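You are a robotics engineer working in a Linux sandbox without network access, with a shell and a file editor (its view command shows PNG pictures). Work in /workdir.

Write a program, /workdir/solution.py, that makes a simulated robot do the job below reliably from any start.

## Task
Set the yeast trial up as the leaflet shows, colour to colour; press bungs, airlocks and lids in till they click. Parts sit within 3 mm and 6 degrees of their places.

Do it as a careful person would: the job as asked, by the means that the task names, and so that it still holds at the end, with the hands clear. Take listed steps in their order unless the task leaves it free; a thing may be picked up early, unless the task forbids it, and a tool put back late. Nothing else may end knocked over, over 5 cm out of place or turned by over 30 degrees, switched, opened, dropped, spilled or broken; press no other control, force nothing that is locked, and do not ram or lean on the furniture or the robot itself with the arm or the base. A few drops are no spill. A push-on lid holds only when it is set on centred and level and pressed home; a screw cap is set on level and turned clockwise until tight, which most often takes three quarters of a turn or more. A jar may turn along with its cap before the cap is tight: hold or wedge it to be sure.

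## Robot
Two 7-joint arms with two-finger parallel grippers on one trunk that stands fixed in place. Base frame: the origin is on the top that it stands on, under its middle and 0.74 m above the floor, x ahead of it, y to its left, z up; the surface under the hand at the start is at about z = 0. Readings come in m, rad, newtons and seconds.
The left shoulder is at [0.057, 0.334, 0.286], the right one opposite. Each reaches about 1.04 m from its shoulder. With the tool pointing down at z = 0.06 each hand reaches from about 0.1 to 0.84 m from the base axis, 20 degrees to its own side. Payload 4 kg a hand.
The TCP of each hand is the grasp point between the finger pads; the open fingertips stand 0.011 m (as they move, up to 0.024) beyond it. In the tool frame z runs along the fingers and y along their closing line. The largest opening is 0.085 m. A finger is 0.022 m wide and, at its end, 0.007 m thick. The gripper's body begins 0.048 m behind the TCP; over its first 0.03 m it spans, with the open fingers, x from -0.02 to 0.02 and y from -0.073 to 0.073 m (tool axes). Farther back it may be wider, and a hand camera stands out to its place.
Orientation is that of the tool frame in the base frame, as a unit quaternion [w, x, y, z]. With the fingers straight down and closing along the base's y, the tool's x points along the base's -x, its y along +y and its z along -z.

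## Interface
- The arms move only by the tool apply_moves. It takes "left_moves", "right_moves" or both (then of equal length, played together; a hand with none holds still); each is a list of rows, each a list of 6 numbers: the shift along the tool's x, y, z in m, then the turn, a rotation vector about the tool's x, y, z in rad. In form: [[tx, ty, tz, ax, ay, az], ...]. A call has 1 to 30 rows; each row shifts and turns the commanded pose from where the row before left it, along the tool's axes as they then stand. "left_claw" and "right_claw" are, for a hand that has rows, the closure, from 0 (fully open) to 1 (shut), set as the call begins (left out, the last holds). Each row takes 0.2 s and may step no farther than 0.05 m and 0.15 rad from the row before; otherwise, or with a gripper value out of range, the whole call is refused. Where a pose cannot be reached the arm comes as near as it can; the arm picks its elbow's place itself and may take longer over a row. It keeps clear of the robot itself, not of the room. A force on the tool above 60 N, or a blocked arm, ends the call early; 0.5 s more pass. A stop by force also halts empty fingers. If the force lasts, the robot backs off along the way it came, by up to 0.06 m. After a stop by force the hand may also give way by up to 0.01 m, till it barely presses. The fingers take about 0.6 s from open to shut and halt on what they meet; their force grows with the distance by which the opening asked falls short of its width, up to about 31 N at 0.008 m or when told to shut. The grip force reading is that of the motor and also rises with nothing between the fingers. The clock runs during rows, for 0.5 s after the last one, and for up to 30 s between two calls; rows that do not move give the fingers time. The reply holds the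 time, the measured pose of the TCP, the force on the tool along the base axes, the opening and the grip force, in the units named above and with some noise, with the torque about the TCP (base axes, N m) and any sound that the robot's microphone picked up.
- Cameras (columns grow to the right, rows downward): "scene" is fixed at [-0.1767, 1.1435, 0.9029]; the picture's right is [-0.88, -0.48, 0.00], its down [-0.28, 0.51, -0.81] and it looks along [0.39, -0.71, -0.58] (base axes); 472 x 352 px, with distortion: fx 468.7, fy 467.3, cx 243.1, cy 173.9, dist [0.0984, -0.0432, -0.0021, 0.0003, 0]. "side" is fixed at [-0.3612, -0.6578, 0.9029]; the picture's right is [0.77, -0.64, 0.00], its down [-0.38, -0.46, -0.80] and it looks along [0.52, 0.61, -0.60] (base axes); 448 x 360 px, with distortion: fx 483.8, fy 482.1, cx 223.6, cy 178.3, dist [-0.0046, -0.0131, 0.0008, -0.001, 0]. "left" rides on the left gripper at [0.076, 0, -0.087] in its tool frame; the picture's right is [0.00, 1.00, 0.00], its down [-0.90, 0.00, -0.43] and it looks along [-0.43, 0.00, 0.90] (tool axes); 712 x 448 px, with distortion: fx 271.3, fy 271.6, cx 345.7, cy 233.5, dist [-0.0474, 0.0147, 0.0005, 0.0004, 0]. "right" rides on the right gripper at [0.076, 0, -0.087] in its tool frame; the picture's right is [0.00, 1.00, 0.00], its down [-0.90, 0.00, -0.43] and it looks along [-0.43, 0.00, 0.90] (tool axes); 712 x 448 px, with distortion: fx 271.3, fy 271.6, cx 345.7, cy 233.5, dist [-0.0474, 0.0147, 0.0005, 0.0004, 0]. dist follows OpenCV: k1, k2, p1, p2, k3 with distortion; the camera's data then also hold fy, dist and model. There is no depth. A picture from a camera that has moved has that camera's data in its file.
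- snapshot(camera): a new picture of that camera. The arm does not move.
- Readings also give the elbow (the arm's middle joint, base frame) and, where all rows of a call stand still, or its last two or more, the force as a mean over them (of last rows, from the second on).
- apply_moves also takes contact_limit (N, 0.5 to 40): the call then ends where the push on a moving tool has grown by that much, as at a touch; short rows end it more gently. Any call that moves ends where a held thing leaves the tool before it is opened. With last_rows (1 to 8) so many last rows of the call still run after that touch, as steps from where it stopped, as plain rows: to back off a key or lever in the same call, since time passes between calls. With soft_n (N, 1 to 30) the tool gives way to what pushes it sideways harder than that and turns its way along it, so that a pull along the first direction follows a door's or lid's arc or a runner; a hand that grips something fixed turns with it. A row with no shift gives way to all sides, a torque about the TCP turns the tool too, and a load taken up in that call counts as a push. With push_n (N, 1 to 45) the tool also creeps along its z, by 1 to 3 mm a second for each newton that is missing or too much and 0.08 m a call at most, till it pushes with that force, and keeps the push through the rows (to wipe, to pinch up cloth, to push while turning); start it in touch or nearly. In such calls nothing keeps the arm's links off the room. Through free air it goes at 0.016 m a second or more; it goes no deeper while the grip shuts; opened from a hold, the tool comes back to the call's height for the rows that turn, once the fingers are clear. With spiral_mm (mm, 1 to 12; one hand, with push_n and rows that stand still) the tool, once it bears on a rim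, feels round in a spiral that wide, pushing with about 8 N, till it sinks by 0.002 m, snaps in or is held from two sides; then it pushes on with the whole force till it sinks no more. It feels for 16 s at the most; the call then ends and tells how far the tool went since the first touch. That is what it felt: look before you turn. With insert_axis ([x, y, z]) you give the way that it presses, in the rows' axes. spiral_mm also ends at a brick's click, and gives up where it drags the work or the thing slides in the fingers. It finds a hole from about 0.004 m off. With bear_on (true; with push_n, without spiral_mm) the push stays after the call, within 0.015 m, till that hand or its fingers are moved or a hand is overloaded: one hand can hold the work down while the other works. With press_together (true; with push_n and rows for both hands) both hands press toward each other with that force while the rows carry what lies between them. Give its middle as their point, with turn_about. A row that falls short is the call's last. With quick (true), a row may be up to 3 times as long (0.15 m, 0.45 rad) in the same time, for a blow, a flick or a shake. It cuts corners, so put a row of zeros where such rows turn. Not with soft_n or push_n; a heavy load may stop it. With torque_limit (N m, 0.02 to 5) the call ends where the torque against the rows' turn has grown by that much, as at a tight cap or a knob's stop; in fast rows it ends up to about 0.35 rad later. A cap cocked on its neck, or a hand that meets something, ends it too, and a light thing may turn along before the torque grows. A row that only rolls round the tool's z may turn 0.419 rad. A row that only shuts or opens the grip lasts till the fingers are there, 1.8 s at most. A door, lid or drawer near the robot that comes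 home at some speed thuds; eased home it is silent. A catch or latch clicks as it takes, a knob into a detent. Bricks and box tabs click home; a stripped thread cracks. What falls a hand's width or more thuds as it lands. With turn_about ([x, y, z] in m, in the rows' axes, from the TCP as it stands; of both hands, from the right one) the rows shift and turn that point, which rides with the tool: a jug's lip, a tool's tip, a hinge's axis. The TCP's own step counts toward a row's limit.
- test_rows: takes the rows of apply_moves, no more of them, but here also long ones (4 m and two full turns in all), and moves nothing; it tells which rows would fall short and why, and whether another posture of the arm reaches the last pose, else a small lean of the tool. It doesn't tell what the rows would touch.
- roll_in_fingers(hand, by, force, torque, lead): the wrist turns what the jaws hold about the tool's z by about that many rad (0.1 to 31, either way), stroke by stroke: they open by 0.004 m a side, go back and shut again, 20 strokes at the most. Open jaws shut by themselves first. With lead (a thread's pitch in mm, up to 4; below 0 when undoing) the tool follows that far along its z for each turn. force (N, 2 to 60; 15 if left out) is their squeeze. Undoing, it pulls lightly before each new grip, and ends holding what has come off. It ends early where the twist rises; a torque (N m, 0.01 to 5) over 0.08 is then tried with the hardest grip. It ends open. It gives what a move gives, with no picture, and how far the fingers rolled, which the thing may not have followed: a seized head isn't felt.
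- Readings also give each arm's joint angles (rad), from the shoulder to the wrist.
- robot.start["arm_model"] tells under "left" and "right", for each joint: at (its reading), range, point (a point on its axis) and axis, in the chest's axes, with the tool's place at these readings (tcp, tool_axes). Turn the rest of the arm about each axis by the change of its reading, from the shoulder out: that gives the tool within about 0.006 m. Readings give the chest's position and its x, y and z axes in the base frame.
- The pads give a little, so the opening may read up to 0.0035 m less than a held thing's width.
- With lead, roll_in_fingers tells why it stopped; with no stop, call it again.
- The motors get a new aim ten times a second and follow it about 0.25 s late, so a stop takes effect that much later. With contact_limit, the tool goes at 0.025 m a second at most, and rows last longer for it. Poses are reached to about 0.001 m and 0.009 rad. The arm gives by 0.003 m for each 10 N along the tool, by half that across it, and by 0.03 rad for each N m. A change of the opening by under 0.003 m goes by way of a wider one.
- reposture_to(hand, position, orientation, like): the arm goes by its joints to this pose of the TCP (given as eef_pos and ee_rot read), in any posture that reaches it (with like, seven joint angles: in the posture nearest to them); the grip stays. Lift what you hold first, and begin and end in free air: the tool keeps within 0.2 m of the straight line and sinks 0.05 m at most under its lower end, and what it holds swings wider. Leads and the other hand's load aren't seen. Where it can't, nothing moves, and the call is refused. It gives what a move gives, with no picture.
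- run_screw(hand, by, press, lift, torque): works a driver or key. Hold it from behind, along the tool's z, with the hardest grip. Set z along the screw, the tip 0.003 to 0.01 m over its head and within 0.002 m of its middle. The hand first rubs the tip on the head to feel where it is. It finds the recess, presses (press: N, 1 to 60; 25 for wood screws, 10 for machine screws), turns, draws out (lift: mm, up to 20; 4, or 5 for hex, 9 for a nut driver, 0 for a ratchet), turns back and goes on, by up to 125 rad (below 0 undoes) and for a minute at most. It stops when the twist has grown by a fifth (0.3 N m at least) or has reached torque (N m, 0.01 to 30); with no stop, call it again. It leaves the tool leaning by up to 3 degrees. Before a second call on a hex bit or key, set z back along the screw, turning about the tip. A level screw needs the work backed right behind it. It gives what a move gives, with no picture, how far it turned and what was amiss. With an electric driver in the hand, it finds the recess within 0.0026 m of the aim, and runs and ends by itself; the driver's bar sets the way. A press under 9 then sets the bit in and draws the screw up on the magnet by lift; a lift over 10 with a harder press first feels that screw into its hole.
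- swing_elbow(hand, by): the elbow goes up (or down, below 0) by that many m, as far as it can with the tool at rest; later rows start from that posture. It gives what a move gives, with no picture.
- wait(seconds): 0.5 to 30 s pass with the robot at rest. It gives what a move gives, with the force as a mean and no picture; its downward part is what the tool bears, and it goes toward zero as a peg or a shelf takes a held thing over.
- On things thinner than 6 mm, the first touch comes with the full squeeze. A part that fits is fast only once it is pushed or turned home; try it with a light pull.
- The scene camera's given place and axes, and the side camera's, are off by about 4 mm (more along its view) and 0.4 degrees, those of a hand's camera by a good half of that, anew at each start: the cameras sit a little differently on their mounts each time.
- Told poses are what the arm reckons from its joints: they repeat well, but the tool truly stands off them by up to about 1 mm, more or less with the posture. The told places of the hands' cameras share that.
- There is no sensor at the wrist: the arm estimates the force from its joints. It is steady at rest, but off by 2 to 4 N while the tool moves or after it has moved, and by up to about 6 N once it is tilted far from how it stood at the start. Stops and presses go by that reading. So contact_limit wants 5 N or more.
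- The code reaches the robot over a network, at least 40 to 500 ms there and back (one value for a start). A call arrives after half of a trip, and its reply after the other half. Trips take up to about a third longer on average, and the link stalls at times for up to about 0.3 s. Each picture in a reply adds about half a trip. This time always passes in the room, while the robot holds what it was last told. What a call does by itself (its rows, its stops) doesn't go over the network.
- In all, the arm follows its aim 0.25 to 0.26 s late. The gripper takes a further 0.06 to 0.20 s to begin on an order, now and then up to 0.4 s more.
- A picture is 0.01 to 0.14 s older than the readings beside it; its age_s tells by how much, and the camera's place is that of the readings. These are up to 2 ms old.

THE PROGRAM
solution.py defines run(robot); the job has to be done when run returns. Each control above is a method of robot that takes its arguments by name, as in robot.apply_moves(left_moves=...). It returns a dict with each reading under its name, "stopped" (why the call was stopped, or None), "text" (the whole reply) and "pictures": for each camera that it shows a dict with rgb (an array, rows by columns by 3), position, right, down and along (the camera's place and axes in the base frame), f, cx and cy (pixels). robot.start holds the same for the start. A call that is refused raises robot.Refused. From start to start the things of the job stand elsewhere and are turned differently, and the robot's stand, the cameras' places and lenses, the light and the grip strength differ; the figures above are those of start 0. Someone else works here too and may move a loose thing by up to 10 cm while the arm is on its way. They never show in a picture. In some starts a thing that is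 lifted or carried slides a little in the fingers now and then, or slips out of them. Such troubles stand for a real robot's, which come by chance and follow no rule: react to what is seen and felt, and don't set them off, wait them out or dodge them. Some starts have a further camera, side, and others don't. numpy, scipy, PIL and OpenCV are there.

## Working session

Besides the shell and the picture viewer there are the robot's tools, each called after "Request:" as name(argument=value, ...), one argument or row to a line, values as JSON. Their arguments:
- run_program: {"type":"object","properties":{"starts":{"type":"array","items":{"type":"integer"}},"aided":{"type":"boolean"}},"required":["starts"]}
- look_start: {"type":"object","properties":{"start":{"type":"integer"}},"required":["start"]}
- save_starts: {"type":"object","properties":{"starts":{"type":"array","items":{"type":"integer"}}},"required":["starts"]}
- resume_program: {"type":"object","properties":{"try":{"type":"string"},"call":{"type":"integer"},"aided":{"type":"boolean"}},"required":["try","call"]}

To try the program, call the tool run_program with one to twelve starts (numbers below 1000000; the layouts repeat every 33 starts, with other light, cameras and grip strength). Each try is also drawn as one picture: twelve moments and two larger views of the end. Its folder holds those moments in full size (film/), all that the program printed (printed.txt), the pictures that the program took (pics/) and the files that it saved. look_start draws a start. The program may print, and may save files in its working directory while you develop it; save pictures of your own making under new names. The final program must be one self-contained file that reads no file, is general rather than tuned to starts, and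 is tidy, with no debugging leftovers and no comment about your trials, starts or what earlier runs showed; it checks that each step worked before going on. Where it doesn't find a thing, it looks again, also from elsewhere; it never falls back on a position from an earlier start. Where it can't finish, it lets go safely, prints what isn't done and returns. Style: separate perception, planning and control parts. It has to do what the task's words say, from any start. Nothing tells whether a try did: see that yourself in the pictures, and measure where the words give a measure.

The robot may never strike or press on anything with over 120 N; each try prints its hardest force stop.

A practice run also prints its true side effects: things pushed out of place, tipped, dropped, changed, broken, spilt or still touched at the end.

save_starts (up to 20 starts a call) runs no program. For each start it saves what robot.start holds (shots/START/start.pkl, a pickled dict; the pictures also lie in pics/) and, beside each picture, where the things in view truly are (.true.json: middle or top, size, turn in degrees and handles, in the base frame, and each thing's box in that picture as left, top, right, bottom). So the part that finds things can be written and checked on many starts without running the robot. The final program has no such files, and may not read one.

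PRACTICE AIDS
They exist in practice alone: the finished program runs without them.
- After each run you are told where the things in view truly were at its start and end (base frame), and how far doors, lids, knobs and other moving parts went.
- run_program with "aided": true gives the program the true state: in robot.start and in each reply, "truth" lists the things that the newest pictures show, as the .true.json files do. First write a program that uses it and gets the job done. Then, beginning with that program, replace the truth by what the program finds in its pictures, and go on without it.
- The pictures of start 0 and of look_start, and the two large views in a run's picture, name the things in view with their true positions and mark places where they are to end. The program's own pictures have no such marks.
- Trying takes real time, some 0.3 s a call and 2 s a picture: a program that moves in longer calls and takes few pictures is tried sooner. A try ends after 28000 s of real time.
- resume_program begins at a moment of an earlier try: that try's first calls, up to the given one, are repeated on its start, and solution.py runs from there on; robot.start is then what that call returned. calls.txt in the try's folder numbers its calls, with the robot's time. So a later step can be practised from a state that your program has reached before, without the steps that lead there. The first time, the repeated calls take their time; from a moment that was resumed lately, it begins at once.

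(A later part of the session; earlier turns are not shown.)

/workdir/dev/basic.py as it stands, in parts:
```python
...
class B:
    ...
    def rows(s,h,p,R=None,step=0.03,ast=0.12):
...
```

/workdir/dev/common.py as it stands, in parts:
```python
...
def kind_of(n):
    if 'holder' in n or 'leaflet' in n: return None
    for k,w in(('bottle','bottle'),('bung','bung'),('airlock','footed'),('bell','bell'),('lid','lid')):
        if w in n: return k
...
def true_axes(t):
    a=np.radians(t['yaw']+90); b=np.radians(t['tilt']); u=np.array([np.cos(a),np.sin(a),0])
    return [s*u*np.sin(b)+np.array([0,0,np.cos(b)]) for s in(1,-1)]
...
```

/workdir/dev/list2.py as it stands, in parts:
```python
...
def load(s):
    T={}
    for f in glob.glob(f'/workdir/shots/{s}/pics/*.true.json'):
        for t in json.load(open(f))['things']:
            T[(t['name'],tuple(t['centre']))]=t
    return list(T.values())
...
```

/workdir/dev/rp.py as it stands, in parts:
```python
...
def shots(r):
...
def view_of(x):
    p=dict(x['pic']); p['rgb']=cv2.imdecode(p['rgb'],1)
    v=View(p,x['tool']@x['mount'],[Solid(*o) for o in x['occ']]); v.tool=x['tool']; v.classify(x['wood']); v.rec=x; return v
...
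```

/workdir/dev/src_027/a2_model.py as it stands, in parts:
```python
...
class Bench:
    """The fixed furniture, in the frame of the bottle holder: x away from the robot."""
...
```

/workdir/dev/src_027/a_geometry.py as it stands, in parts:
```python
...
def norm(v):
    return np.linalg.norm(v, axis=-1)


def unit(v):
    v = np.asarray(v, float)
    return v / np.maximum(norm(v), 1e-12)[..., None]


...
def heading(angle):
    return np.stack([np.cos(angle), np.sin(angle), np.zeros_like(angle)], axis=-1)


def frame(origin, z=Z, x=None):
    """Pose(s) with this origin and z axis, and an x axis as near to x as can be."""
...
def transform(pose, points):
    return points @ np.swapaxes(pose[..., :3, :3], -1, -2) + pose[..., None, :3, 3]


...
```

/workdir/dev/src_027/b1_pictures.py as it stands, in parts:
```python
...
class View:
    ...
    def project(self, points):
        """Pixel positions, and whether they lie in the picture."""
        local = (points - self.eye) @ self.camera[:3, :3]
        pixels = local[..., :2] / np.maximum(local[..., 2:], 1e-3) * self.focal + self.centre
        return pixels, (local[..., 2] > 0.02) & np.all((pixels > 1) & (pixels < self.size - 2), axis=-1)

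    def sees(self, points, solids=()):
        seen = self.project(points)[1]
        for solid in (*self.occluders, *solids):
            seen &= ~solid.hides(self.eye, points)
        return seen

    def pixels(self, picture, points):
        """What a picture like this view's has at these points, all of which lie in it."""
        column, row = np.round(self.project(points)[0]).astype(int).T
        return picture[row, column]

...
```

```bash
cd /workdir; cat dev/wrap.py dev/hooks.py dev/common.py dev/st.py dev/t66.py dev/lg.sh; ls runs | tail -15; df -h /workdir | tail -1
```

```text
# development wrapper: runs the sources with logging
import sys,os
os.environ['OPENBLAS_NUM_THREADS']='1'
sys.path.insert(0,'/workdir/dev')
from common import text,time,pickle,kind_of,colour_of,true_axes
import linecache,traceback
_t=text(); linecache.cache['<src>']=(len(_t),None,_t.splitlines(True),'<src>'); exec(compile(_t,'<src>','exec'))
cv2.setNumThreads(1)
exec(open('/workdir/dev/hooks.py').read())
CAP=[16,2000]; _run=run; ST=dict(truth=None,n=0,shot=0,job=None)
LOG=open('log.txt','w') if os.getcwd()!='/workdir' else sys.stdout
def log(*a):
    j=ST['job']; print(f"{j.body.readings['time_s']:6.1f} #{ST['n']}" if j else '',*a,file=LOG,flush=True)
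def mm(v): return (np.array(v)*1000).round(1).tolist()
class Spy:
    def __init__(s,r): s.r=r; s.start=r.start; s.Refused=r.Refused
    def __getattr__(s,name):
        def f(**k):
            if len(ST.get('sb',[]))>CAP[0] or ST['job'] and ST['job'].body.readings['time_s']>CAP[1]: raise KeyboardInterrupt('dev cap')
            try: rep=getattr(s.r,name)(**k)
            except s.Refused as e: log('  REFUSED',name,str(e)[:200]); raise
            ST['n']+=1
            if rep.get('truth'): ST['truth']=rep['truth']
            if rep.get('stopped'):
                h='left' if 'left_moves' in k or k.get('hand')=='left' else 'right'
                log('  STOPPED',name,rep['stopped'][:90].replace('; the commanded pose is now the measured one',''),mm(rep[h+'_eef_pos']),'F',np.round(rep[h+'_wrist_force']).tolist(),'q',np.round(rep[h+'_joint angles'],2).tolist())
            if name!='snapshot':
                with open('calls.pkl','ab') as f: pickle.dump((ST['n'],name,k,{a:b for a,b in rep.items() if a not in('pictures','truth')}),f)
            for l in rep['text'].splitlines():
                if l.startswith('heard'): log('  ',l)
                if 'leant' in l: log('  LEANT',l); ST.setdefault('sb',[]).append(f"{l}@{ST['n']}")
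            return rep
        return f
def true_of(kind,colour,near):
    c=[t for t in ST['truth'] or [] if kind_of(t['name'])==kind and (kind=='bell' or colour_of(t['name'])==colour)]
    return min(c,key=lambda t:norm(np.array(t['centre'])-near)) if c else None
def err(p):
    t=true_of(p.kind,p.colour,p.middle)
    return f"err{mm(p.middle-t['centre'])} tilt{np.degrees(np.arccos(np.clip(p.axis[2],-1,1))):.0f}/{t['tilt']}" if t else f"at{mm(p.middle)} tilt{np.degrees(np.arccos(np.clip(p.axis[2],-1,1))):.0f}"
def nm(p): return f'{(p.colour or "-")[0]}-{p.kind}'
def hook(cls,name,after=None,before=None):
    f=getattr(cls,name)
    def g(self,*a,**k):
        if before: before(self,*a,**k)
        r=f(self,*a,**k)
        if after: after(self,r,*a,**k)
        return r
    setattr(cls,name,g)
def _shot(s,r,hand):
    p=dict(r[0]); p['rgb']=cv2.imencode('.jpg',p['rgb'],[cv2.IMWRITE_JPEG_QUALITY,97,cv2.IMWRITE_JPEG_SAMPLING_FACTOR,0x111111])[1]; j=ST['job']
    rec=dict(n=ST['n'],hand=hand,pic=p,tool=r[1],occ=[(o.pose,o.half,o.round) for o in r[2]],truth=ST['truth'],mount=s.mounts.get(hand),wood=s.wood.get(hand),width=s.body.opening(hand),
        bench=s.scene.bench and s.scene.bench.pose,parts=[(q.kind,q.colour,q.pose,q.placed) for q in s.scene.parts],load=[(q.kind,q.colour,h) for q,h in j.mover.loads.values()])
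    with open('shots.pkl','ab') as f: pickle.dump(rec,f)
hook(Eyes,'shot',_shot)
hook(Eyes,'calibrate',lambda s,r,h,sh:log('mount',h,len(sh),mm(s.mounts[h][:3,3]-CAMERA_MOUNT[:3,3]),s.wood[h].round(2)))
def _disc(s,r,views,*a):
    log('discover',len(views),[f'{nm(p)} {err(p)}' for p in s.scene.parts if p not in ST['old']],'MISSING',[(k,s.scene.missing(k)) for k in STEPS if s.scene.missing(k)])
hook(Eyes,'discover',_disc,lambda s,*a:ST.update(old=list(s.scene.parts)))
hook(Eyes,'refit',lambda s,r,p,v:log('  refit',nm(p),r,err(p)))
hook(Eyes,'vanished',lambda s,r,*a:r and log('  VANISHED',[nm(p)+err(p) for p in r]))
def _inh(s,r,p,v,e):
    r,sc=r; log('  hand',nm(p),f's{sc:.2f}','d',mm((r-e)[:3,3]),f'{np.degrees(np.cross(e[:3,2],r[:3,2])[1]):.1f}deg',err(Part(p.kind,p.colour,v.tool@r)))
hook(Eyes,'in_hand',_inh)
hook(Eyes,'refit_stack',lambda s,r,p,v,*a:log('  stack',nm(p),len(v),f's{r:.2f}','top',mm(p.top),err(p)))
hook(Eyes,'refit_holder',lambda s,r,*a:log('  holder',mm(r[:3,3])))
def _att(s,p,t,c=None):
    H=invert(p.pose)@t.take; log(f"== {nm(p)} {t.hand} {'FIT '+str(c) if t.final else 'DOWN'} c{t.cost:.1f} phi{np.degrees(np.arctan2(-H[2,0],-H[2,2])):.0f} h{H[2,3]*1000:.0f} lean{np.degrees(np.arccos(-t.take[2,2])):.0f} w{t.width*1000:.0f}/{t.span*1000:.0f}",mm(p.middle),f'cpu{time.process_time():.0f}')
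hook(Job,'attempt',None,_att)
def _save(j,*a):
    st=dict(n=ST['n'],model={k:ST['start'][k] for k in('arm_model','chest axes','chest position')},bench=j.scene.bench.pose,order=j.scene.order,parts=[(q.kind,q.colour,q.pose,q.placed) for q in j.scene.parts],
        mounts=j.eyes.mounts,wood=j.eyes.wood,parked=j.mover.parked,aim=j.body.aim)
    pickle.dump(st,open(f"state{ST['n']}.pkl",'wb'))
hook(Job,'attempt',None,_save)
def _resume(robot,path):
    st=pickle.load(open(path,'rb')); robot.start.update(st['model']); ST['n']=st['n']
    def survey(j):
        j=ST['job']
        j.scene.bench=Bench(st['bench']); j.scene.order=st['order']; j.scene.parts=[Part(*p) for p in st['parts']]
        j.body.sounds=['snap']*sum(bool(p[3]) and p[0] in Hands.PRESSES for p in st['parts'])
        j.eyes.mounts,j.eyes.wood,j.mover.parked,j.body.aim=st['mounts'],st['wood'],st['parked'],st['aim']
    Lookout.survey=survey
Job.note=lambda s,e:(log('SETBACK',e,[nm(p) for p in e.lost]),ST.setdefault('sb',[]).append(f"{e}@{ST['n']}"))
hook(Body,'grip',lambda s,r,h,o:o==0 and log('  grip',mm(r)))
hook(Body,'reposture',lambda s,r,h,*a:log('  reposture',h,r))
hook(Hands,'_insert',lambda s,r,h,p,home:(log('  insert',nm(p),r,'off',mm(s.body.pose(h)[:3,3]-home[:3,3]),'F',s.body.force(h).round(0).tolist()),r or ST.setdefault('sb',[]).append('blocked '+p.kind)))
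hook(Mover,'steady',lambda s,r,h,g:log('  steady',mm(s.body.pose(h)[:3,3]-g[:3,3])))
hook(Hands,'_press',lambda s,r,h,k,c:log('  press',k,r,'lag',mm(s.body.lag(h)),'F',s.body.force(h).round(0).tolist(),'w',mm(s.body.opening(h))))
hook(Hands,'press_again',lambda s,r,p:(log('  AGAIN',nm(p),r),ST.setdefault('sb',[]).append(f'again {nm(p)} {r}')))
hook(Job,'__init__',lambda s,r,rb:ST.update(job=s))
hook(Lookout,'survey',lambda s,r:log('bench',mm(s.scene.bench.pose[:3,3]),s.scene.order))
Body.force=lambda s,h:np.array(s.readings[h+'_wrist_force'])
def _work(s):
    try: _w(s)
    except (ArithmeticError,LookupError,ValueError,cv2.error): traceback.print_exc(file=LOG); print(traceback.format_exc()[-600:]); raise
_w=Job.work; Job.work=_work
hook(Fitter,'right_way_round',lambda s,r,p:r is not p.pose and log('  FLIPPED',nm(p),mm(p.middle),r[:3,2].round(2)))
def run(robot):
    t0=time.time()
    if robot.start['time_s']>1: _resume(robot,open('/workdir/dev/resume.txt').read().strip())
    ST['start']=robot.start
    try: _run(Spy(robot))
    except KeyboardInterrupt: print('CAPPED')
    except Exception: traceback.print_exc(file=LOG); print(traceback.format_exc()[-600:])
    print(f'wall{time.time()-t0:.0f} cpu{time.process_time():.0f}',ST.get('sb',''))
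import sys,pickle,glob,json,time,os
sys.path.insert(0,'/workdir/dev')
import numpy as np,cv2
from mont import mont
np.set_printoptions(precision=4,suppress=True,linewidth=160)
def source(*pre):
    import linecache
    t=text(*pre); linecache.cache['<src>']=(len(t),None,t.splitlines(True),'<src>'); return compile(t,'<src>','exec')
def text(*pre):
    return ''.join(open(f).read() for f in sorted(glob.glob('/workdir/src/*.py'),key=lambda f:f.replace('_','0',1) if f.split('/')[-1][1]=='_' else f) if not pre or os.path.basename(f).startswith(pre))
def kind_of(n):
    if 'holder' in n or 'leaflet' in n: return None
    for k,w in(('bottle','bottle'),('bung','bung'),('airlock','footed'),('bell','bell'),('lid','lid')):
        if w in n: return k
def colour_of(n): return next((c for c in('red','yellow','blue') if n.startswith(c)),None)
def true_axes(t):
    a=np.radians(t['yaw']+90); b=np.radians(t['tilt']); u=np.array([np.cos(a),np.sin(a),0])
    return [s*u*np.sin(b)+np.array([0,0,np.cos(b)]) for s in(1,-1)]
def holder_xy(s):
    from list2 import load
    T=load(s%33); h=[t for t in T if 'holder' in t['name']]
    if h: return np.array(h[0]['centre'][:2])
    c=[t for t in T if 'leaflet' in t['name']][0]['centre']
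    return np.array([round((c[0]-.235)/.05)*.05,round((c[1]-.03)/.05)*.05+.03])
# a Job from a saved state
from mock import *
def state(run,n):
    from rp import rdir
    st=pickle.load(open(f'{rdir(run)}/state{n}.pkl','rb')); m=Mock(0); m.start.update(st['model']); j=Job(m); sc=j.scene
    sc.bench=Bench(st['bench']); sc.order=st['order']; sc.parts=[Part(*p) for p in st['parts']]; return j
def get(j,name): return next(p for p in j.scene.parts if nm(p)==name and not p.placed)
def desc(p,t,pose=None):
    if not t: return None
    H=invert(p.pose if pose is None else pose)@t.take
    return f"{t.hand} c{t.cost:.1f} phi{np.degrees(np.arctan2(-H[2,0],-H[2,2])):.0f} h{H[2,3]*1000:.0f} lean{np.degrees(np.arccos(-t.take[2,2])):.0f} w{t.width*1000:.0f}/{t.span*1000:.0f} final{t.final} goal tilt{np.degrees(np.arccos(np.clip(t.goal[2,2],-1,1))):.0f}"
# end shade of a lying bell in each view: run x y z ax ay from to
from rp import *
R=shots(sys.argv[1]); mid=np.array([float(a) for a in sys.argv[2:5]])/1000; ax=unit([float(sys.argv[5]),float(sys.argv[6]),0]); out=[]
for x in R:
    if not int(sys.argv[7])<=x['n']<=int(sys.argv[8]): continue
    v=view_of(x); sight=v.eye-mid; facing=unit(sight)@ax; ring=heading(np.arange(8)*np.pi/4)
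    probes=np.vstack([.004*ring+.018*Z,.0098*X+np.linspace(-1,1,8)[:,None]*.012*Z]); P=transform(frame(mid,np.sign(facing)*ax,sight),probes)
    if abs(facing)<.3 or not v.sees(P).all() or norm(sight)>.3: continue
    s=1+np.median(v.pixels(v.rgb,P).reshape(2,-1),axis=1); zm=norm(sight)/.03; im,M=crop(v,mid,int(110/zm),zm) if 0 else (None,None)
    px=v.project(mid[None])[0][0]; M=np.array([[zm,0,110-px[0]*zm],[0,zm,110-px[1]*zm]]); im=cv2.warpAffine(np.ascontiguousarray(v.rgb[...,::-1]),M,(220,220),flags=cv2.INTER_CUBIC)
    for q in v.project(P)[0][::2]: cv2.circle(im,tuple(np.round(M@np.append(q,1)).astype(int)),1,(0,255,0),-1)
    cv2.putText(im,f"{x['n']} f{facing:.1f} r{s[0]/s[1]:.2f} d{norm(sight)*100:.0f}",(2,15),0,.5,(0,255,0),1); out.append(im)
out=out[:6]; cv2.imwrite(os.environ.get('O','a')+'.png',np.hstack(out+[out[0]*0]*(6-len(out))))
#!/bin/bash
# lg.sh run from to : log lines between two call numbers
awk -v a=$2 -v b=$3 '{n=substr($2,2)+0; if(n>=a&&n<=b) print}' /workdir/runs/$1*/log.txt | sed -E 's/^ *[0-9.]+ #/#/; s/  +/ /g; s/apply_moves stopped in //; s/: the force on the tool changed by as much as was asked[^[]*/ touch /; s/\.0([],])/\1/g; s/, /,/g' | cut -c1-${W:-150}
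026_start90
026_start94
026_start97
027_start103
027_start104
027_start106
027_start108
027_start111
027_start113
027_start119
027_start120
027_start123
027_start124
027_start127
027_start130
/dev/vda        252G  5.3G   76G   7% /
```

```bash
cd /workdir/dev; cat rp.py; ls ../runs | tr '\n' ' '; grep -l "FLIPPED --bell" ../runs/*/log.txt
```

```text
from common import *
exec(source())
def loadall(path):
    f=open(path,'rb'); out=[]
    while True:
        try: out.append(pickle.load(f))
        except EOFError: return out
def rdir(r): return glob.glob(f'/workdir/runs/{r}*')[0]
def shots(r):
    R=loadall(rdir(r)+'/shots.pkl'); M={}
    for x in R:
        if x['mount'] is not None: M[x['hand']]=x['mount'],x['wood']
    for h in HANDS:
        if h not in M:
            X_=[x for x in R if x['hand']==h]; P=[dict(x['pic'],rgb=cv2.imdecode(x['pic']['rgb'],1)) for x in X_]; m=find_mount(P)[0]
            M[h]=m,wood_chroma([View(p,x['tool']@m,[Solid(*o) for o in x['occ']]) for p,x in zip(P,X_)])
    for x in R:
        if x['hand'] in M: x['mount'],x['wood']=M[x['hand']]
    return R
def view_of(x):
    p=dict(x['pic']); p['rgb']=cv2.imdecode(p['rgb'],1)
    v=View(p,x['tool']@x['mount'],[Solid(*o) for o in x['occ']]); v.tool=x['tool']; v.classify(x['wood']); v.rec=x; return v
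def survey_of(r):
    R=shots(r); k=next((i for i,x in enumerate(R) if x['parts']),len(R)); return [view_of(x) for x in R[:min(k,12)]],R
def truths(recs):
    T=[]
    for x in recs:
        for t in x['truth'] or []:
            if kind_of(t['name']) and not any(u['name']==t['name'] and norm(np.array(u['centre'])-t['centre'])<0.01 for u in T): T.append(t)
    return T
def crop(v,pt,half=40,z=4,img=None):
    px=v.project(np.array(pt)[None])[0][0]; M=np.array([[z,0,half*z-px[0]*z],[0,z,half*z-px[1]*z]])
    return cv2.warpAffine(np.ascontiguousarray(v.rgb[...,::-1] if img is None else img),M,(2*half*z,2*half*z),flags=cv2.INTER_CUBIC),M
def draw(im,M,v,kind,colour,pose,col=(0,255,0),solids=()):
    p=part_outline(kind,colour,solids)(pose,v)[0]
    for q in v.project(p)[0]: cv2.circle(im,tuple(np.round(M@np.append(q,1)).astype(int)),1,col,-1)
def lookimg(v):
    L=v.looks.astype(int); return np.clip(np.dstack([L[...,2]+L[...,3]*.6,L[...,1]+L[...,3]*.6,L[...,0]+L[...,1]+L[...,3]*.6]),0,255).astype(np.uint8)
003_start0 004_start0 005_start6 006_start6 007_start6 008_start6 009_start6 010_start0 010_start1 010_start2 010_start3 011_start12 011_start19 011_start20 011_start21 011_start24 011_start4 011_start5 011_start9 012_start1 012_start6 013_start1 014_start1 014_start6 015_start1 015_start6 016_start1 017_start1 018_start1 019_start1 020_start1 021_start1 022_start1 023_start1 024_start1 025_start33 025_start35 025_start37 025_start38 025_start40 025_start41 025_start44 025_start46 025_start53 025_start54 025_start55 025_start64 026_start70 026_start71 026_start73 026_start74 026_start75 026_start78 026_start79 026_start86 026_start87 026_start90 026_start94 026_start97 027_start103 027_start104 027_start106 027_start108 027_start111 027_start113 027_start119 027_start120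 027_start123 027_start124 027_start127 027_start130 ../runs/026_start86/log.txt
../runs/026_start94/log.txt
../runs/027_start119/log.txt
../runs/027_start120/log.txt
../runs/027_start127/log.txt
../runs/027_start130/log.txt
```

```bash
cd /workdir/dev; export OPENBLAS_NUM_THREADS=1; cat > t67.py <<'E'
# dataset: views of lying bells, with true centre and axis (sign arbitrary)
from rp import *
D=[]
for run in ['011_start20','011_start21','025_start53','025_start54','025_start64','026_start86','026_start87','026_start94','026_start97','027_start119','027_start120','027_start127','027_start130']:
    try: R=shots(run)
    except Exception as e: print(run,e); continue
    bells=[]
    for x in R:
        for t in x['truth'] or []:
            if kind_of(t['name'])=='bell' and 75<t['tilt']<105 and t['centre'][2]<0.026:
                c=np.array(t['centre']); ax=true_axes(t)[0]
                b=next((b for b in bells if norm(b['c']-c)<0.002 and abs(b['ax']@ax)>.99),None)
                if b is None: b=dict(run=run,c=c,ax=ax,recs=[],yaw=t['yaw'],tilt=t['tilt']); bells.append(b)
                if not x['load']: b['recs'].append(x)
    for b in bells:
        keep=[]
        for x in b['recs']:
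            eye=(x['tool']@x['mount'])[:3,3]; s=eye-b['c']
            if norm(s)<0.42 and abs(unit(s)@b['ax'])>.25: keep.append({k:v for k,v in x.items() if k!='truth'})
        b['recs']=keep
        if keep: D.append(b); print(run,b['c'],b['ax'].round(2),b['yaw'],b['tilt'],len(keep))
pickle.dump(D,open('bells.pkl','wb'))
E
python3 t67.py; ls -la bells.pkl
```

```text
011_start20 [Errno 2] No such file or directory: '/workdir/runs/011_start20/shots.pkl'
011_start21 [Errno 2] No such file or directory: '/workdir/runs/011_start21/shots.pkl'
025_start53 [ 0.528 -0.215  0.01 ] [1.   0.09 0.02] -85.0 89 10
025_start54 [ 0.382 -0.378  0.01 ] [0.   1.   0.02] 0.0 89 3
025_start64 [0.151 0.055 0.01 ] [-1.    0.    0.02] 90.0 89 11
025_start64 [ 0.231 -0.145  0.022] [-0.   -1.    0.02] 180.0 89 1
026_start86 [ 0.528 -0.215  0.01 ] [1.   0.09 0.02] -85.0 89 15
026_start87 [ 0.382 -0.378  0.01 ] [0.   1.   0.02] 0.0 89 3
026_start94 [ 0.099 -0.065  0.01 ] [0.99 0.1  0.02] -84.0 89 14
026_start94 [ 0.193 -0.374  0.01 ] [ 0.05 -1.    0.02] -177.0 89 7
026_start94 [ 0.226 -0.144  0.022] [-1.   -0.02  0.02] 91.0 89 2
026_start97 [0.151 0.055 0.01 ] [-1.    0.    0.02] 90.0 89 14
026_start97 [0.23  0.2   0.022] [-0.   -1.    0.02] 180.0 89 3
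027_start119 [ 0.528 -0.215  0.01 ] [1.   0.09 0.02] -85.0 89 20
027_start119 [0.261 0.396 0.022] [0.14 0.99 0.02] -8.0 89 5
027_start119 [0.216 0.149 0.022] [-0.99  0.1   0.02] 84.0 89 4
027_start120 [ 0.382 -0.378  0.01 ] [0.   1.   0.02] 0.0 89 11
027_start120 [0.179 0.2   0.022] [1.   0.   0.02] -90.0 89 5
027_start127 [ 0.099 -0.065  0.01 ] [0.99 0.1  0.02] -84.0 89 13
027_start127 [ 0.193 -0.375  0.01 ] [ 0.05 -1.    0.02] -177.0 89 23
027_start127 [ 0.226 -0.145  0.022] [-1.   -0.07  0.02] 94.0 89 19
027_start130 [0.151 0.055 0.01 ] [-1.    0.    0.02] 90.0 89 13
027_start130 [0.209 0.003 0.022] [0.31 0.95 0.02] -18.0 89 8
-rw-r--r-- 1 agent agent 24151245 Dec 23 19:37 bells.pkl
```

```bash
cd /workdir/dev; export OPENBLAS_NUM_THREADS=1; cat > t68.py <<'E'
from rp import *
D=pickle.load(open('bells.pkl','rb')); rows=[]
sel=[int(a) for a in sys.argv[1:]]
for i in sel:
    b=D[i]; out=[]
    for x in b['recs']:
        v=view_of(x); s=v.eye-b['c']; f=unit(s)@b['ax']
        if not v.sees(b['c'][None])[0]: continue
        bench=Bench(x['bench']) if x['bench'] is not None else None
        if bench and not v.sees(b['c'][None],bench.furniture)[0]: continue
        depth=(b['c']-v.eye)@v.camera[:3,2]; zm=depth/.10; px=v.project(b['c'][None])[0][0]
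        M=np.array([[zm,0,70-px[0]*zm],[0,zm,70-px[1]*zm]]); im=cv2.warpAffine(np.ascontiguousarray(v.rgb[...,::-1]),M,(140,140),flags=cv2.INTER_CUBIC)
        q=M@np.append(v.project((b['c']+np.sign(f)*.018*b['ax'])[None])[0][0],1); cv2.circle(im,tuple(np.round(q).astype(int)),1,(0,255,0),-1)
        cv2.putText(im,f"{i}:{x['n']} f{f:.2f}",(2,12),0,.42,(0,255,0),1);cv2.putText(im,f"d{norm(s)*100:.0f}",(2,134),0,.42,(0,255,0),1); out.append((f,im))
    out.sort(key=lambda a:a[0])
    if len(out)>10: out=[out[k] for k in np.linspace(0,len(out)-1,10).round().astype(int)]
    if out: rows.append(np.hstack([o[1] for o in out]+[out[0][1]*0]*(10-len(out))))
cv2.imwrite('a.png',np.vstack(rows))
E
python3 t68.py 0 4 6 7 9 11 14 17 18 19
```

```text
(no output)
```

View /workdir/dev/a.png

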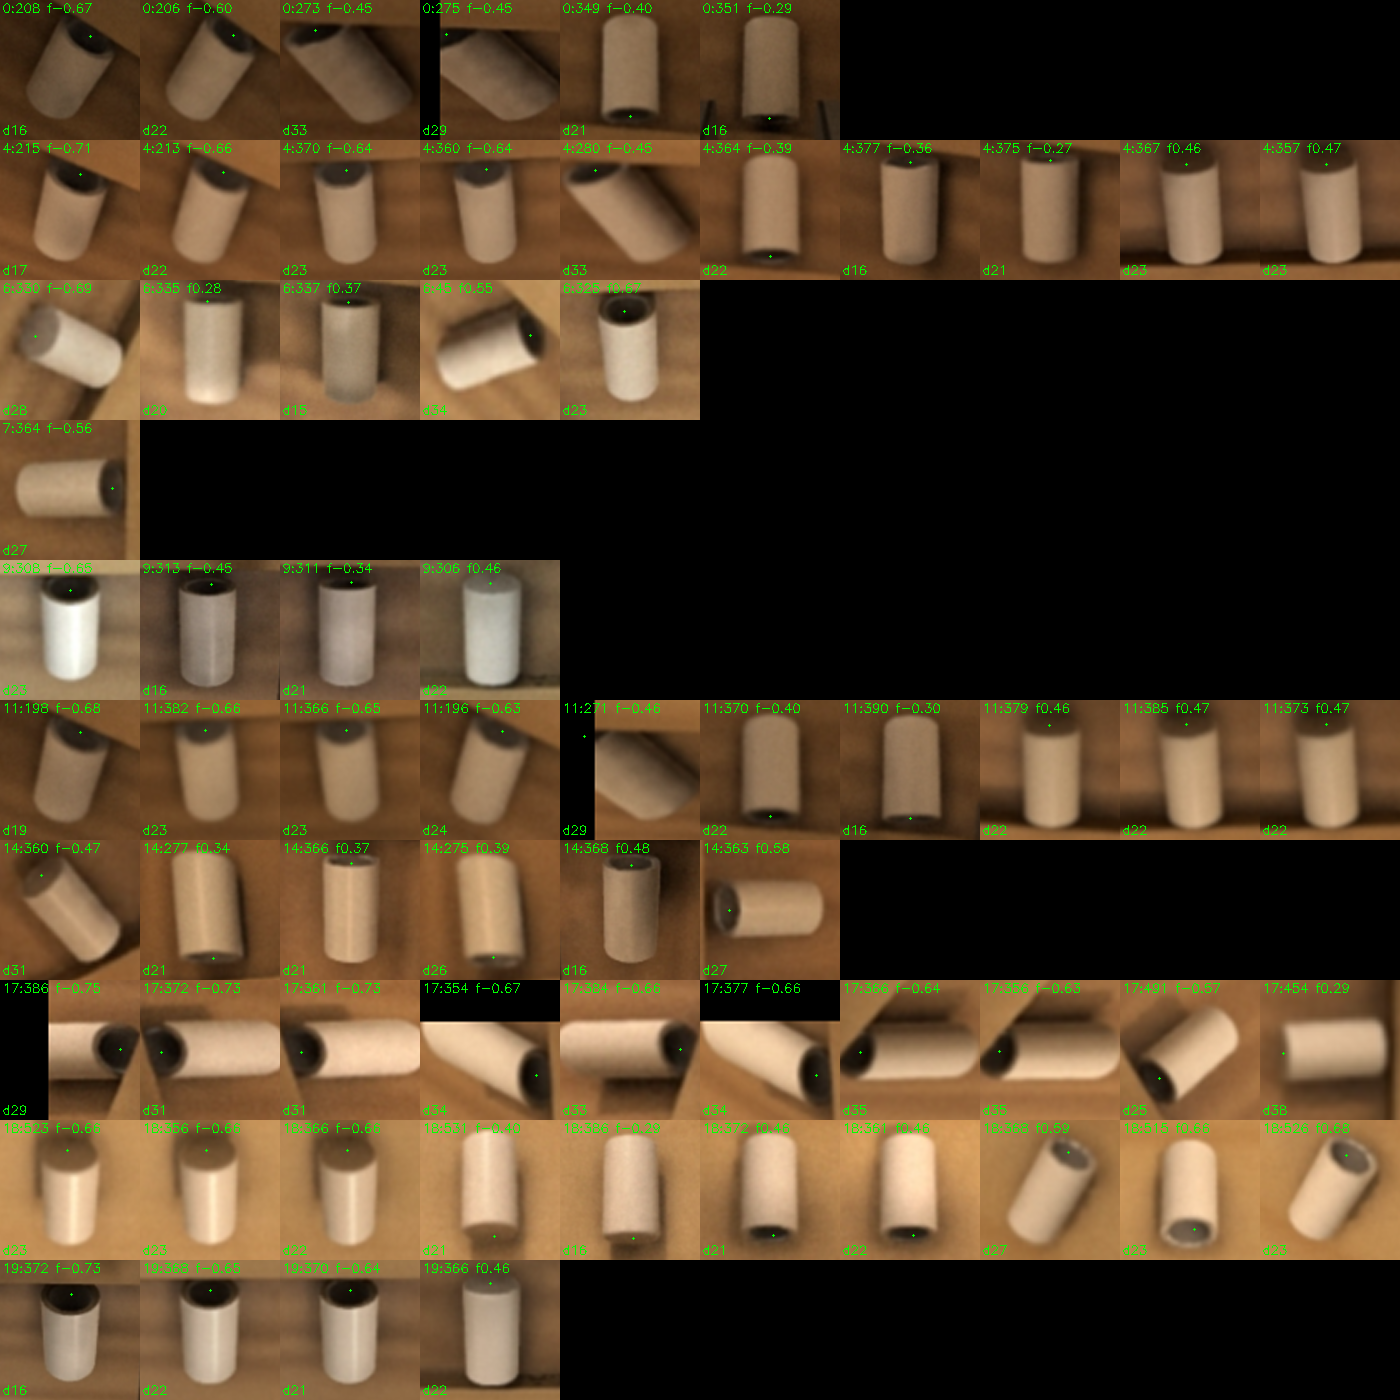

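```bash
cd /workdir/dev; export OPENBLAS_NUM_THREADS=1; python3 t68.py 1 2 3 5 8 10 12 13 15 16 20; cp a.png b.png; cat > t69.py <<'E'
from rp import *
D=pickle.load(open('bells.pkl','rb'))
closed={0:1,4:1,6:-1,7:1,9:1,11:1,14:-1,17:1,18:-1,19:1,1:-1,2:1,5:-1,16:-1}
ring=heading(np.arange(8)*np.pi/4); rows=[]
for i,sg in closed.items():
    b=D[i]
    for x in b['recs']:
        if x['bench'] is None: continue
        v=view_of(x); s=v.eye-b['c']; f=unit(s)@b['ax']
        probes=np.vstack([.0035*ring+.018*Z,.0098*X+np.linspace(-1,1,8)[:,None]*.012*Z]); P=transform(frame(b['c'],np.sign(f)*b['ax'],s),probes)
        if not v.sees(P,Bench(x['bench']).furniture).all(): continue
        e,sd=np.median(v.pixels(v.rgb,P).reshape(2,-1,3),axis=1)
        rows.append((np.sign(f)==sg,i,x['n'],abs(f),norm(s),*e,*sd,*x['wood']))
R=np.array(rows,float); np.save('bellf.npy',R)
import matplotlib; matplotlib.use('Agg'); import matplotlib.pyplot as plt
E
python3 t69.py; cat > t70.py <<'E'
import numpy as np
np.set_printoptions(precision=2,suppress=True,linewidth=160)
R=np.load('bellf.npy'); R=R[R[:,3]>.43]
for c in (1,0):
    S=R[R[:,0]==c]; print('closed' if c else 'open',len(S))
    seen=set()
    for r in S:
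        k=(r[1],round(r[3],1))
        if k in seen: continue
        seen.add(k); e,s=r[5:8],r[8:11]
        w=lambda c:np.log((c[0]+6)/(c[2]+6))
        print(int(r[1]),int(r[2]),'f%.2f d%.0f'%(r[3],r[4]*100),e,s,'ratio %.2f warm %.2f wood %.2f side %.2f  (R-B)/side %.2f'%(e.mean()/s.mean(),w(e),r[11:13].sum(),w(s),(e[0]-e[2])/s.mean()))
E
python3 t70.py
```

```text
closed 17
4 357 f0.47 d23 [64.  42.5 25. ] [182.5 150.5 121.5] ratio 0.29 warm 0.81 wood 0.83 side 0.39  (R-B)/side 0.26
6 330 f0.69 d28 [119.5  98.   78. ] [210.5 193.5 166. ] ratio 0.52 warm 0.40 wood 0.84 side 0.23  (R-B)/side 0.22
9 306 f0.46 d22 [101.5  93.   80. ] [196.  193.  179.5] ratio 0.48 warm 0.22 wood 0.54 side 0.09  (R-B)/side 0.11
11 357 f0.47 d22 [67.5 47.  25.5] [202.5 167.5 129. ] ratio 0.28 warm 0.85 wood 0.86 side 0.43  (R-B)/side 0.25
14 360 f0.47 d31 [80.5 57.5 37. ] [192. 155. 118.] ratio 0.38 warm 0.70 wood 0.89 side 0.47  (R-B)/side 0.28
18 356 f0.66 d23 [109.   79.   46.5] [253.5 230.  191.5] ratio 0.35 warm 0.78 wood 0.84 side 0.27  (R-B)/side 0.28
19 366 f0.46 d22 [91.  75.  58.5] [195.5 173.5 148.5] ratio 0.43 warm 0.41 wood 0.73 side 0.27  (R-B)/side 0.19
16 329 f0.70 d28 [95.5 73.5 53. ] [179.  153.5 123. ] ratio 0.49 warm 0.54 wood 0.84 side 0.36  (R-B)/side 0.28
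open 46
0 206 f0.60 d22 [25.  19.  12.5] [135.5 107.   79.5] ratio 0.18 warm 0.52 wood 0.83 side 0.50  (R-B)/side 0.12
0 208 f0.67 d16 [22.  17.5 11.5] [104.   82.5  60.5] ratio 0.21 warm 0.47 wood 0.83 side 0.50  (R-B)/side 0.13
0 273 f0.45 d33 [23.5 14.5  8. ] [109.   85.5  63.5] ratio 0.18 warm 0.75 wood 0.89 side 0.50  (R-B)/side 0.18
4 213 f0.66 d22 [51.  37.5 26. ] [177.  140.5 105. ] ratio 0.27 warm 0.58 wood 0.86 side 0.50  (R-B)/side 0.18
4 280 f0.45 d33 [37.5 28.  19. ] [155.5 121.5  90.5] ratio 0.23 warm 0.55 wood 0.86 side 0.51  (R-B)/side 0.15
4 360 f0.64 d23 [54. 43. 32.] [173.5 142.  110.5] ratio 0.30 warm 0.46 wood 0.83 side 0.43  (R-B)/side 0.15
6 45 f0.55 d34 [36.  28.  19.5] [202.  179.  151.5] ratio 0.16 warm 0.50 wood 0.84 side 0.28  (R-B)/side 0.09
6 325 f0.67 d23 [28.5 21.  14. ] [214.5 196.  168.5] ratio 0.11 warm 0.55 wood 0.84 side 0.23  (R-B)/side 0.08
7 364 f0.56 d27 [54.  42.5 32. ] [192.5 164.  128.5] ratio 0.26 warm 0.46 wood 0.84 side 0.39  (R-B)/side 0.14
9 308 f0.65 d23 [26.5 23.5 17.5] [248.  249.5 239.5] ratio 0.09 warm 0.32 wood 0.54 side 0.03  (R-B)/side 0.04
9 313 f0.45 d16 [23.5 17.5 14. ] [160.5 145.5 130.5] ratio 0.13 warm 0.39 wood 0.73 side 0.20  (R-B)/side 0.07
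11 196 f0.63 d24 [55. 43. 30.] [168.5 137.5 103.5] ratio 0.31 warm 0.53 wood 0.81 side 0.47  (R-B)/side 0.18
11 198 f0.68 d19 [43. 33. 23.] [140.5 111.   84. ] ratio 0.30 warm 0.52 wood 0.81 side 0.49  (R-B)/side 0.18
11 269 f0.47 d32 [42.  29.5 16.5] [141.5 113.   83. ] ratio 0.26 warm 0.76 wood 0.86 side 0.51  (R-B)/side 0.23
14 363 f0.58 d27 [60.  44.5 31. ] [193. 154. 113.] ratio 0.29 warm 0.58 wood 0.89 side 0.51  (R-B)/side 0.19
14 368 f0.48 d16 [58.  45.  31.5] [158.  125.5  92.5] ratio 0.36 warm 0.53 wood 0.89 side 0.51  (R-B)/side 0.21
17 356 f0.63 d35 [33. 25. 14.] [168. 134.  97.] ratio 0.18 warm 0.67 wood 0.84 side 0.52  (R-B)/side 0.14
17 361 f0.73 d31 [40.  31.5 22.5] [247.5 210.5 171. ] ratio 0.15 warm 0.48 wood 0.79 side 0.36  (R-B)/side 0.08
18 349 f0.68 d19 [107.  88.  71.] [242.  204.5 168. ] ratio 0.43 warm 0.38 wood 0.79 side 0.35  (R-B)/side 0.18
18 354 f0.59 d27 [108.5  90.   71.5] [224.5 189.5 151.5] ratio 0.48 warm 0.39 wood 0.84 side 0.38  (R-B)/side 0.20
18 361 f0.46 d22 [45. 33. 22.] [253.  221.5 181. ] ratio 0.15 warm 0.60 wood 0.79 side 0.33  (R-B)/side 0.11
19 368 f0.65 d22 [23.  16.5 10. ] [212.  194.5 169. ] ratio 0.09 warm 0.59 wood 0.73 side 0.22  (R-B)/side 0.07
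19 372 f0.73 d16 [20.5 15.5  9. ] [185.5 166.5 145.5] ratio 0.09 warm 0.57 wood 0.73 side 0.23  (R-B)/side 0.07
2 309 f0.60 d22 [26.  17.5  9.5] [229.  202.  176.5] ratio 0.09 warm 0.72 wood 0.82 side 0.25  (R-B)/side 0.08
2 311 f0.67 d16 [23.5 16.   9. ] [223.  192.5 169. ] ratio 0.08 warm 0.68 wood 0.82 side 0.27  (R-B)/side 0.07
16 325 f0.68 d22 [31.5 22.5 13. ] [245.  220.5 188.5] ratio 0.10 warm 0.68 wood 0.84 side 0.26  (R-B)/side 0.08Traceback (most recent call last):
  File "/workdir/dev/t69.py", line 15, in <module>
    import matplotlib; matplotlib.use('Agg'); import matplotlib.pyplot as plt
    ^^^^^^^^^^^^^^^^^
ModuleNotFoundError: No module named 'matplotlib'
```

View /workdir/dev/b.png

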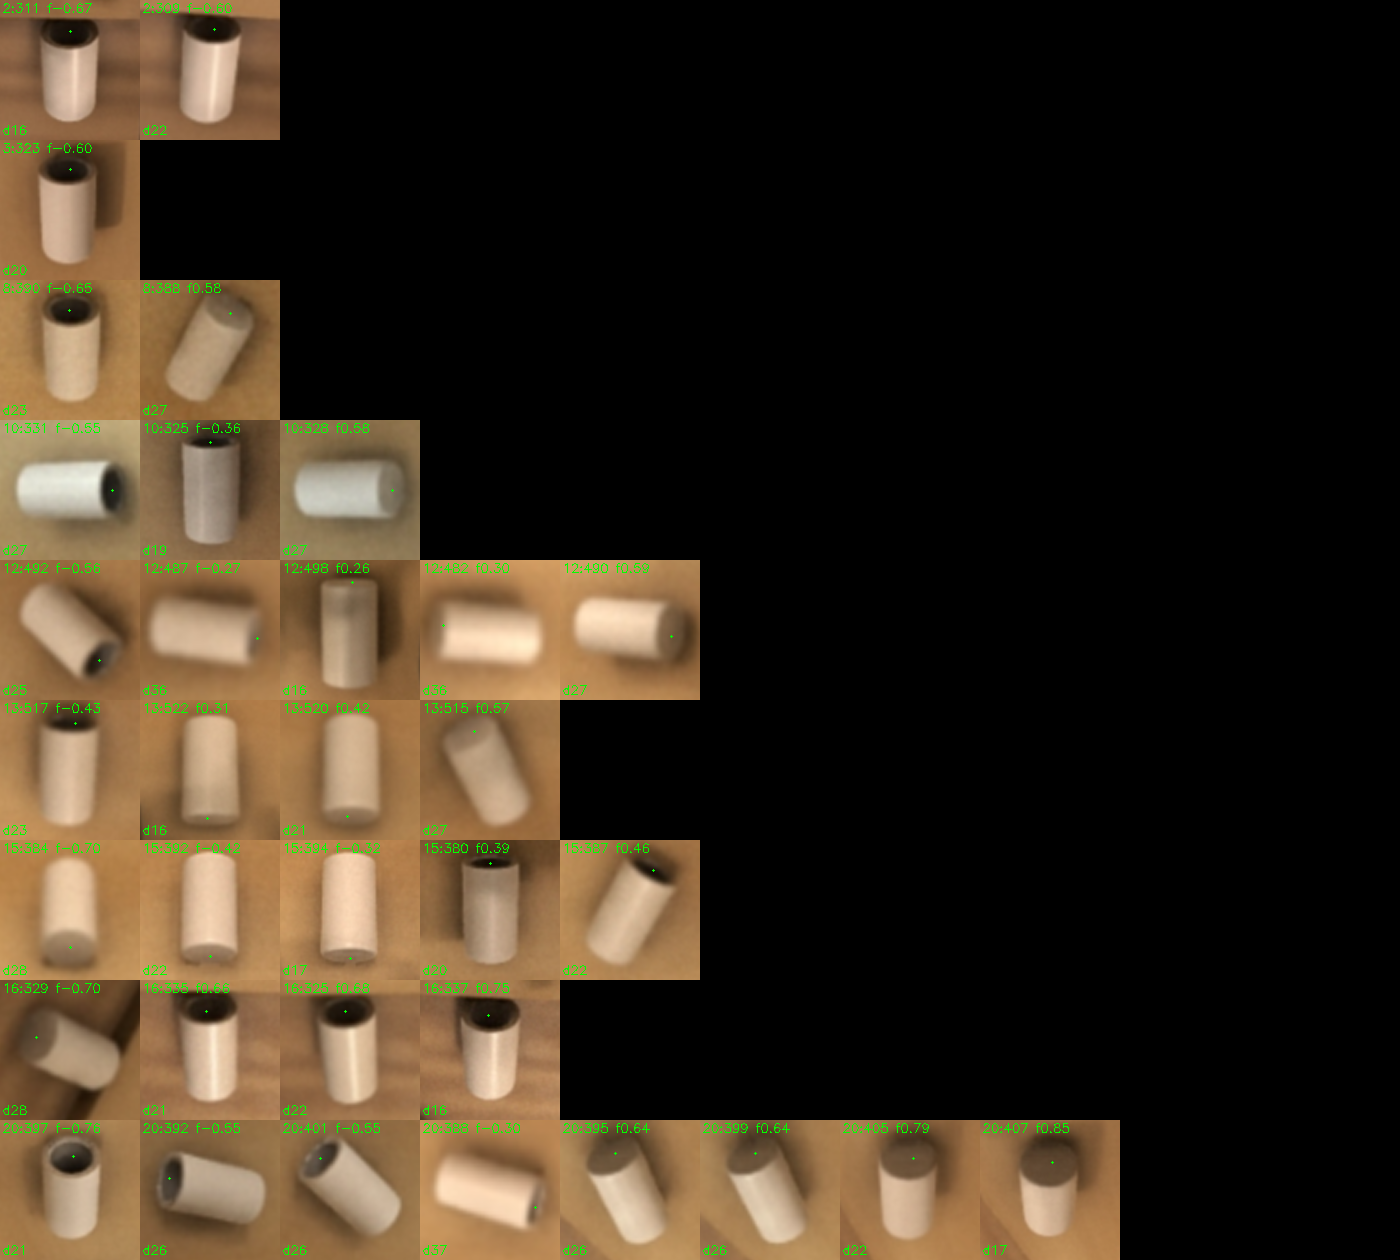

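```bash
cd /workdir/dev; export OPENBLAS_NUM_THREADS=1; cat > t69.py <<'E'
from rp import *
D=pickle.load(open('bells.pkl','rb'))
closed={0:1,4:1,6:-1,7:1,9:1,11:1,14:-1,17:1,18:-1,19:1,1:-1,2:1,5:-1,16:-1,3:1,8:1,10:1,12:1,13:1,15:-1,20:1}
ring=heading(np.arange(8)*np.pi/4); rows=[]
k=np.arange(40); disc=np.sqrt((k+.5)/40)[:,None]*heading(k*2.399963)
for i,sg in closed.items():
    b=D[i]
    for x in b['recs']:
        if x['bench'] is None: continue
        v=view_of(x); bench=Bench(x['bench'])
        pose0=frame(b['c']-.018*b['ax'],b['ax'])
        s=v.eye-b['c']; f=unit(s)@b['ax']
        probes=np.vstack([.0035*ring+.018*Z,.0098*X+np.linspace(-1,1,8)[:,None]*.012*Z]); F=frame(b['c'],np.sign(f)*b['ax'],s); P=transform(F,probes)
        if not v.sees(P,bench.furniture).all() or abs(f)<.4 or norm(s)>.33: continue
        e,sd=np.median(v.pixels(v.rgb,P).reshape(2,-1,3),axis=1); un=[]
        for r in (.007,.008,.0087):
            best=9
            for a,c in itertools.product((-.002,-.001,0,.001,.002),(-.001,0,.001)):
                px=v.project(transform(F,r*disc+[a,c,.018]))[0].astype(np.float32)
                L=np.log(cv2.remap(v.rgb,px[None],None,cv2.INTER_LINEAR)[0].astype(float).mean(1)+6); best=min(best,L.std())
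            un.append(best)
        rows.append((np.sign(f)==sg,i,x['n'],abs(f),norm(s),*e,*sd,*x['wood'],*un))
R=np.array(rows,float); np.save('bellf.npy',R)
E
python3 t69.py; cat > t70.py <<'E'
import numpy as np
np.set_printoptions(precision=2,suppress=True,linewidth=160)
R=np.load('bellf.npy')
for c in (1,0):
    S=R[R[:,0]==c]; print('closed' if c else 'open',len(S))
    seen=set()
    for r in S:
        k=(r[1],round(r[3],1))
        if k in seen: continue
        seen.add(k); e,s=r[5:8],r[8:11]
        print(int(r[1]),int(r[2]),'f%.2f d%.0f'%(r[3],r[4]*100),'ratio %.2f warm %.2f'%(e.mean()/s.mean(),(e[0]-e[2])/s.mean()/r[11:13].sum()),r[13:])
E
python3 t70.py
```

```text
closed 29
4 357 f0.47 d23 ratio 0.29 warm 0.31 [0.11 0.15 0.18]
6 330 f0.69 d28 ratio 0.52 warm 0.26 [0.09 0.11 0.12]
9 306 f0.46 d22 ratio 0.48 warm 0.21 [0.08 0.09 0.1 ]
11 357 f0.47 d22 ratio 0.28 warm 0.29 [0.11 0.12 0.14]
14 360 f0.47 d31 ratio 0.38 warm 0.32 [0.08 0.09 0.1 ]
18 356 f0.66 d23 ratio 0.35 warm 0.33 [0.09 0.1  0.1 ]
18 384 f0.41 d21 ratio 0.36 warm 0.37 [0.07 0.08 0.08]
19 366 f0.46 d22 ratio 0.43 warm 0.26 [0.1  0.11 0.11]
16 329 f0.70 d28 ratio 0.49 warm 0.33 [0.09 0.11 0.12]
8 388 f0.58 d27 ratio 0.59 warm 0.35 [0.09 0.1  0.11]
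10 328 f0.58 d27 ratio 0.56 warm 0.30 [0.06 0.07 0.09]
12 490 f0.59 d27 ratio 0.42 warm 0.32 [0.08 0.1  0.13]
13 515 f0.57 d27 ratio 0.69 warm 0.40 [0.07 0.09 0.1 ]
13 520 f0.42 d21 ratio 0.61 warm 0.38 [0.07 0.08 0.09]
15 384 f0.70 d28 ratio 0.58 warm 0.33 [0.09 0.1  0.11]
15 392 f0.42 d22 ratio 0.55 warm 0.33 [0.05 0.06 0.06]
20 395 f0.64 d26 ratio 0.39 warm 0.33 [0.07 0.09 0.1 ]
20 405 f0.79 d22 ratio 0.44 warm 0.33 [0.05 0.09 0.12]
20 407 f0.85 d17 ratio 0.39 warm 0.31 [0.06 0.1  0.13]
open 52
0 206 f0.60 d22 ratio 0.18 warm 0.14 [0.19 0.28 0.33]
0 208 f0.67 d16 ratio 0.21 warm 0.15 [0.26 0.36 0.4 ]
0 273 f0.45 d33 ratio 0.18 warm 0.20 [0.38 0.45 0.48]
0 349 f0.40 d21 ratio 0.16 warm 0.16 [0.21 0.2  0.21]
4 213 f0.66 d22 ratio 0.27 warm 0.21 [0.18 0.26 0.3 ]
4 360 f0.64 d23 ratio 0.30 warm 0.19 [0.1  0.17 0.21]
6 325 f0.67 d23 ratio 0.11 warm 0.09 [0.28 0.34 0.36]
7 364 f0.56 d27 ratio 0.26 warm 0.16 [0.11 0.12 0.13]
9 308 f0.65 d23 ratio 0.09 warm 0.07 [0.22 0.38 0.45]
9 313 f0.45 d16 ratio 0.13 warm 0.09 [0.27 0.26 0.27]
11 196 f0.63 d24 ratio 0.31 warm 0.23 [0.13 0.2  0.23]
11 198 f0.68 d19 ratio 0.30 warm 0.22 [0.18 0.26 0.31]
11 269 f0.47 d32 ratio 0.26 warm 0.26 [0.36 0.41 0.43]
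11 360 f0.40 d22 ratio 0.20 warm 0.19 [0.21 0.21 0.21]
14 363 f0.58 d27 ratio 0.29 warm 0.21 [0.14 0.15 0.16]
14 368 f0.48 d16 ratio 0.36 warm 0.24 [0.15 0.2  0.23]
17 361 f0.73 d31 ratio 0.15 warm 0.11 [0.34 0.42 0.47]
17 491 f0.57 d25 ratio 0.14 warm 0.12 [0.16 0.25 0.32]
18 349 f0.68 d19 ratio 0.43 warm 0.22 [0.14 0.17 0.19]
18 354 f0.59 d27 ratio 0.48 warm 0.23 [0.12 0.14 0.14]
18 361 f0.46 d22 ratio 0.15 warm 0.13 [0.28 0.31 0.32]
19 368 f0.65 d22 ratio 0.09 warm 0.09 [0.21 0.36 0.45]
19 372 f0.73 d16 ratio 0.09 warm 0.10 [0.28 0.41 0.48]
2 309 f0.60 d22 ratio 0.09 warm 0.10 [0.17 0.24 0.32]
2 311 f0.67 d16 ratio 0.08 warm 0.09 [0.2  0.35 0.42]
16 325 f0.68 d22 ratio 0.10 warm 0.10 [0.26 0.34 0.39]
3 323 f0.60 d20 ratio 0.14 warm 0.11 [0.24 0.32 0.34]
8 390 f0.65 d23 ratio 0.15 warm 0.09 [0.26 0.35 0.38]
10 331 f0.55 d27 ratio 0.15 warm 0.09 [0.2  0.28 0.31]
12 492 f0.56 d25 ratio 0.30 warm 0.18 [0.29 0.3  0.3 ]
13 517 f0.43 d23 ratio 0.16 warm 0.16 [0.22 0.25 0.27]
15 387 f0.46 d22 ratio 0.16 warm 0.13 [0.3  0.31 0.31]
20 392 f0.55 d26 ratio 0.35 warm 0.17 [0.22 0.24 0.24]
20 397 f0.76 d21 ratio 0.28 warm 0.16 [0.41 0.46 0.46]
```

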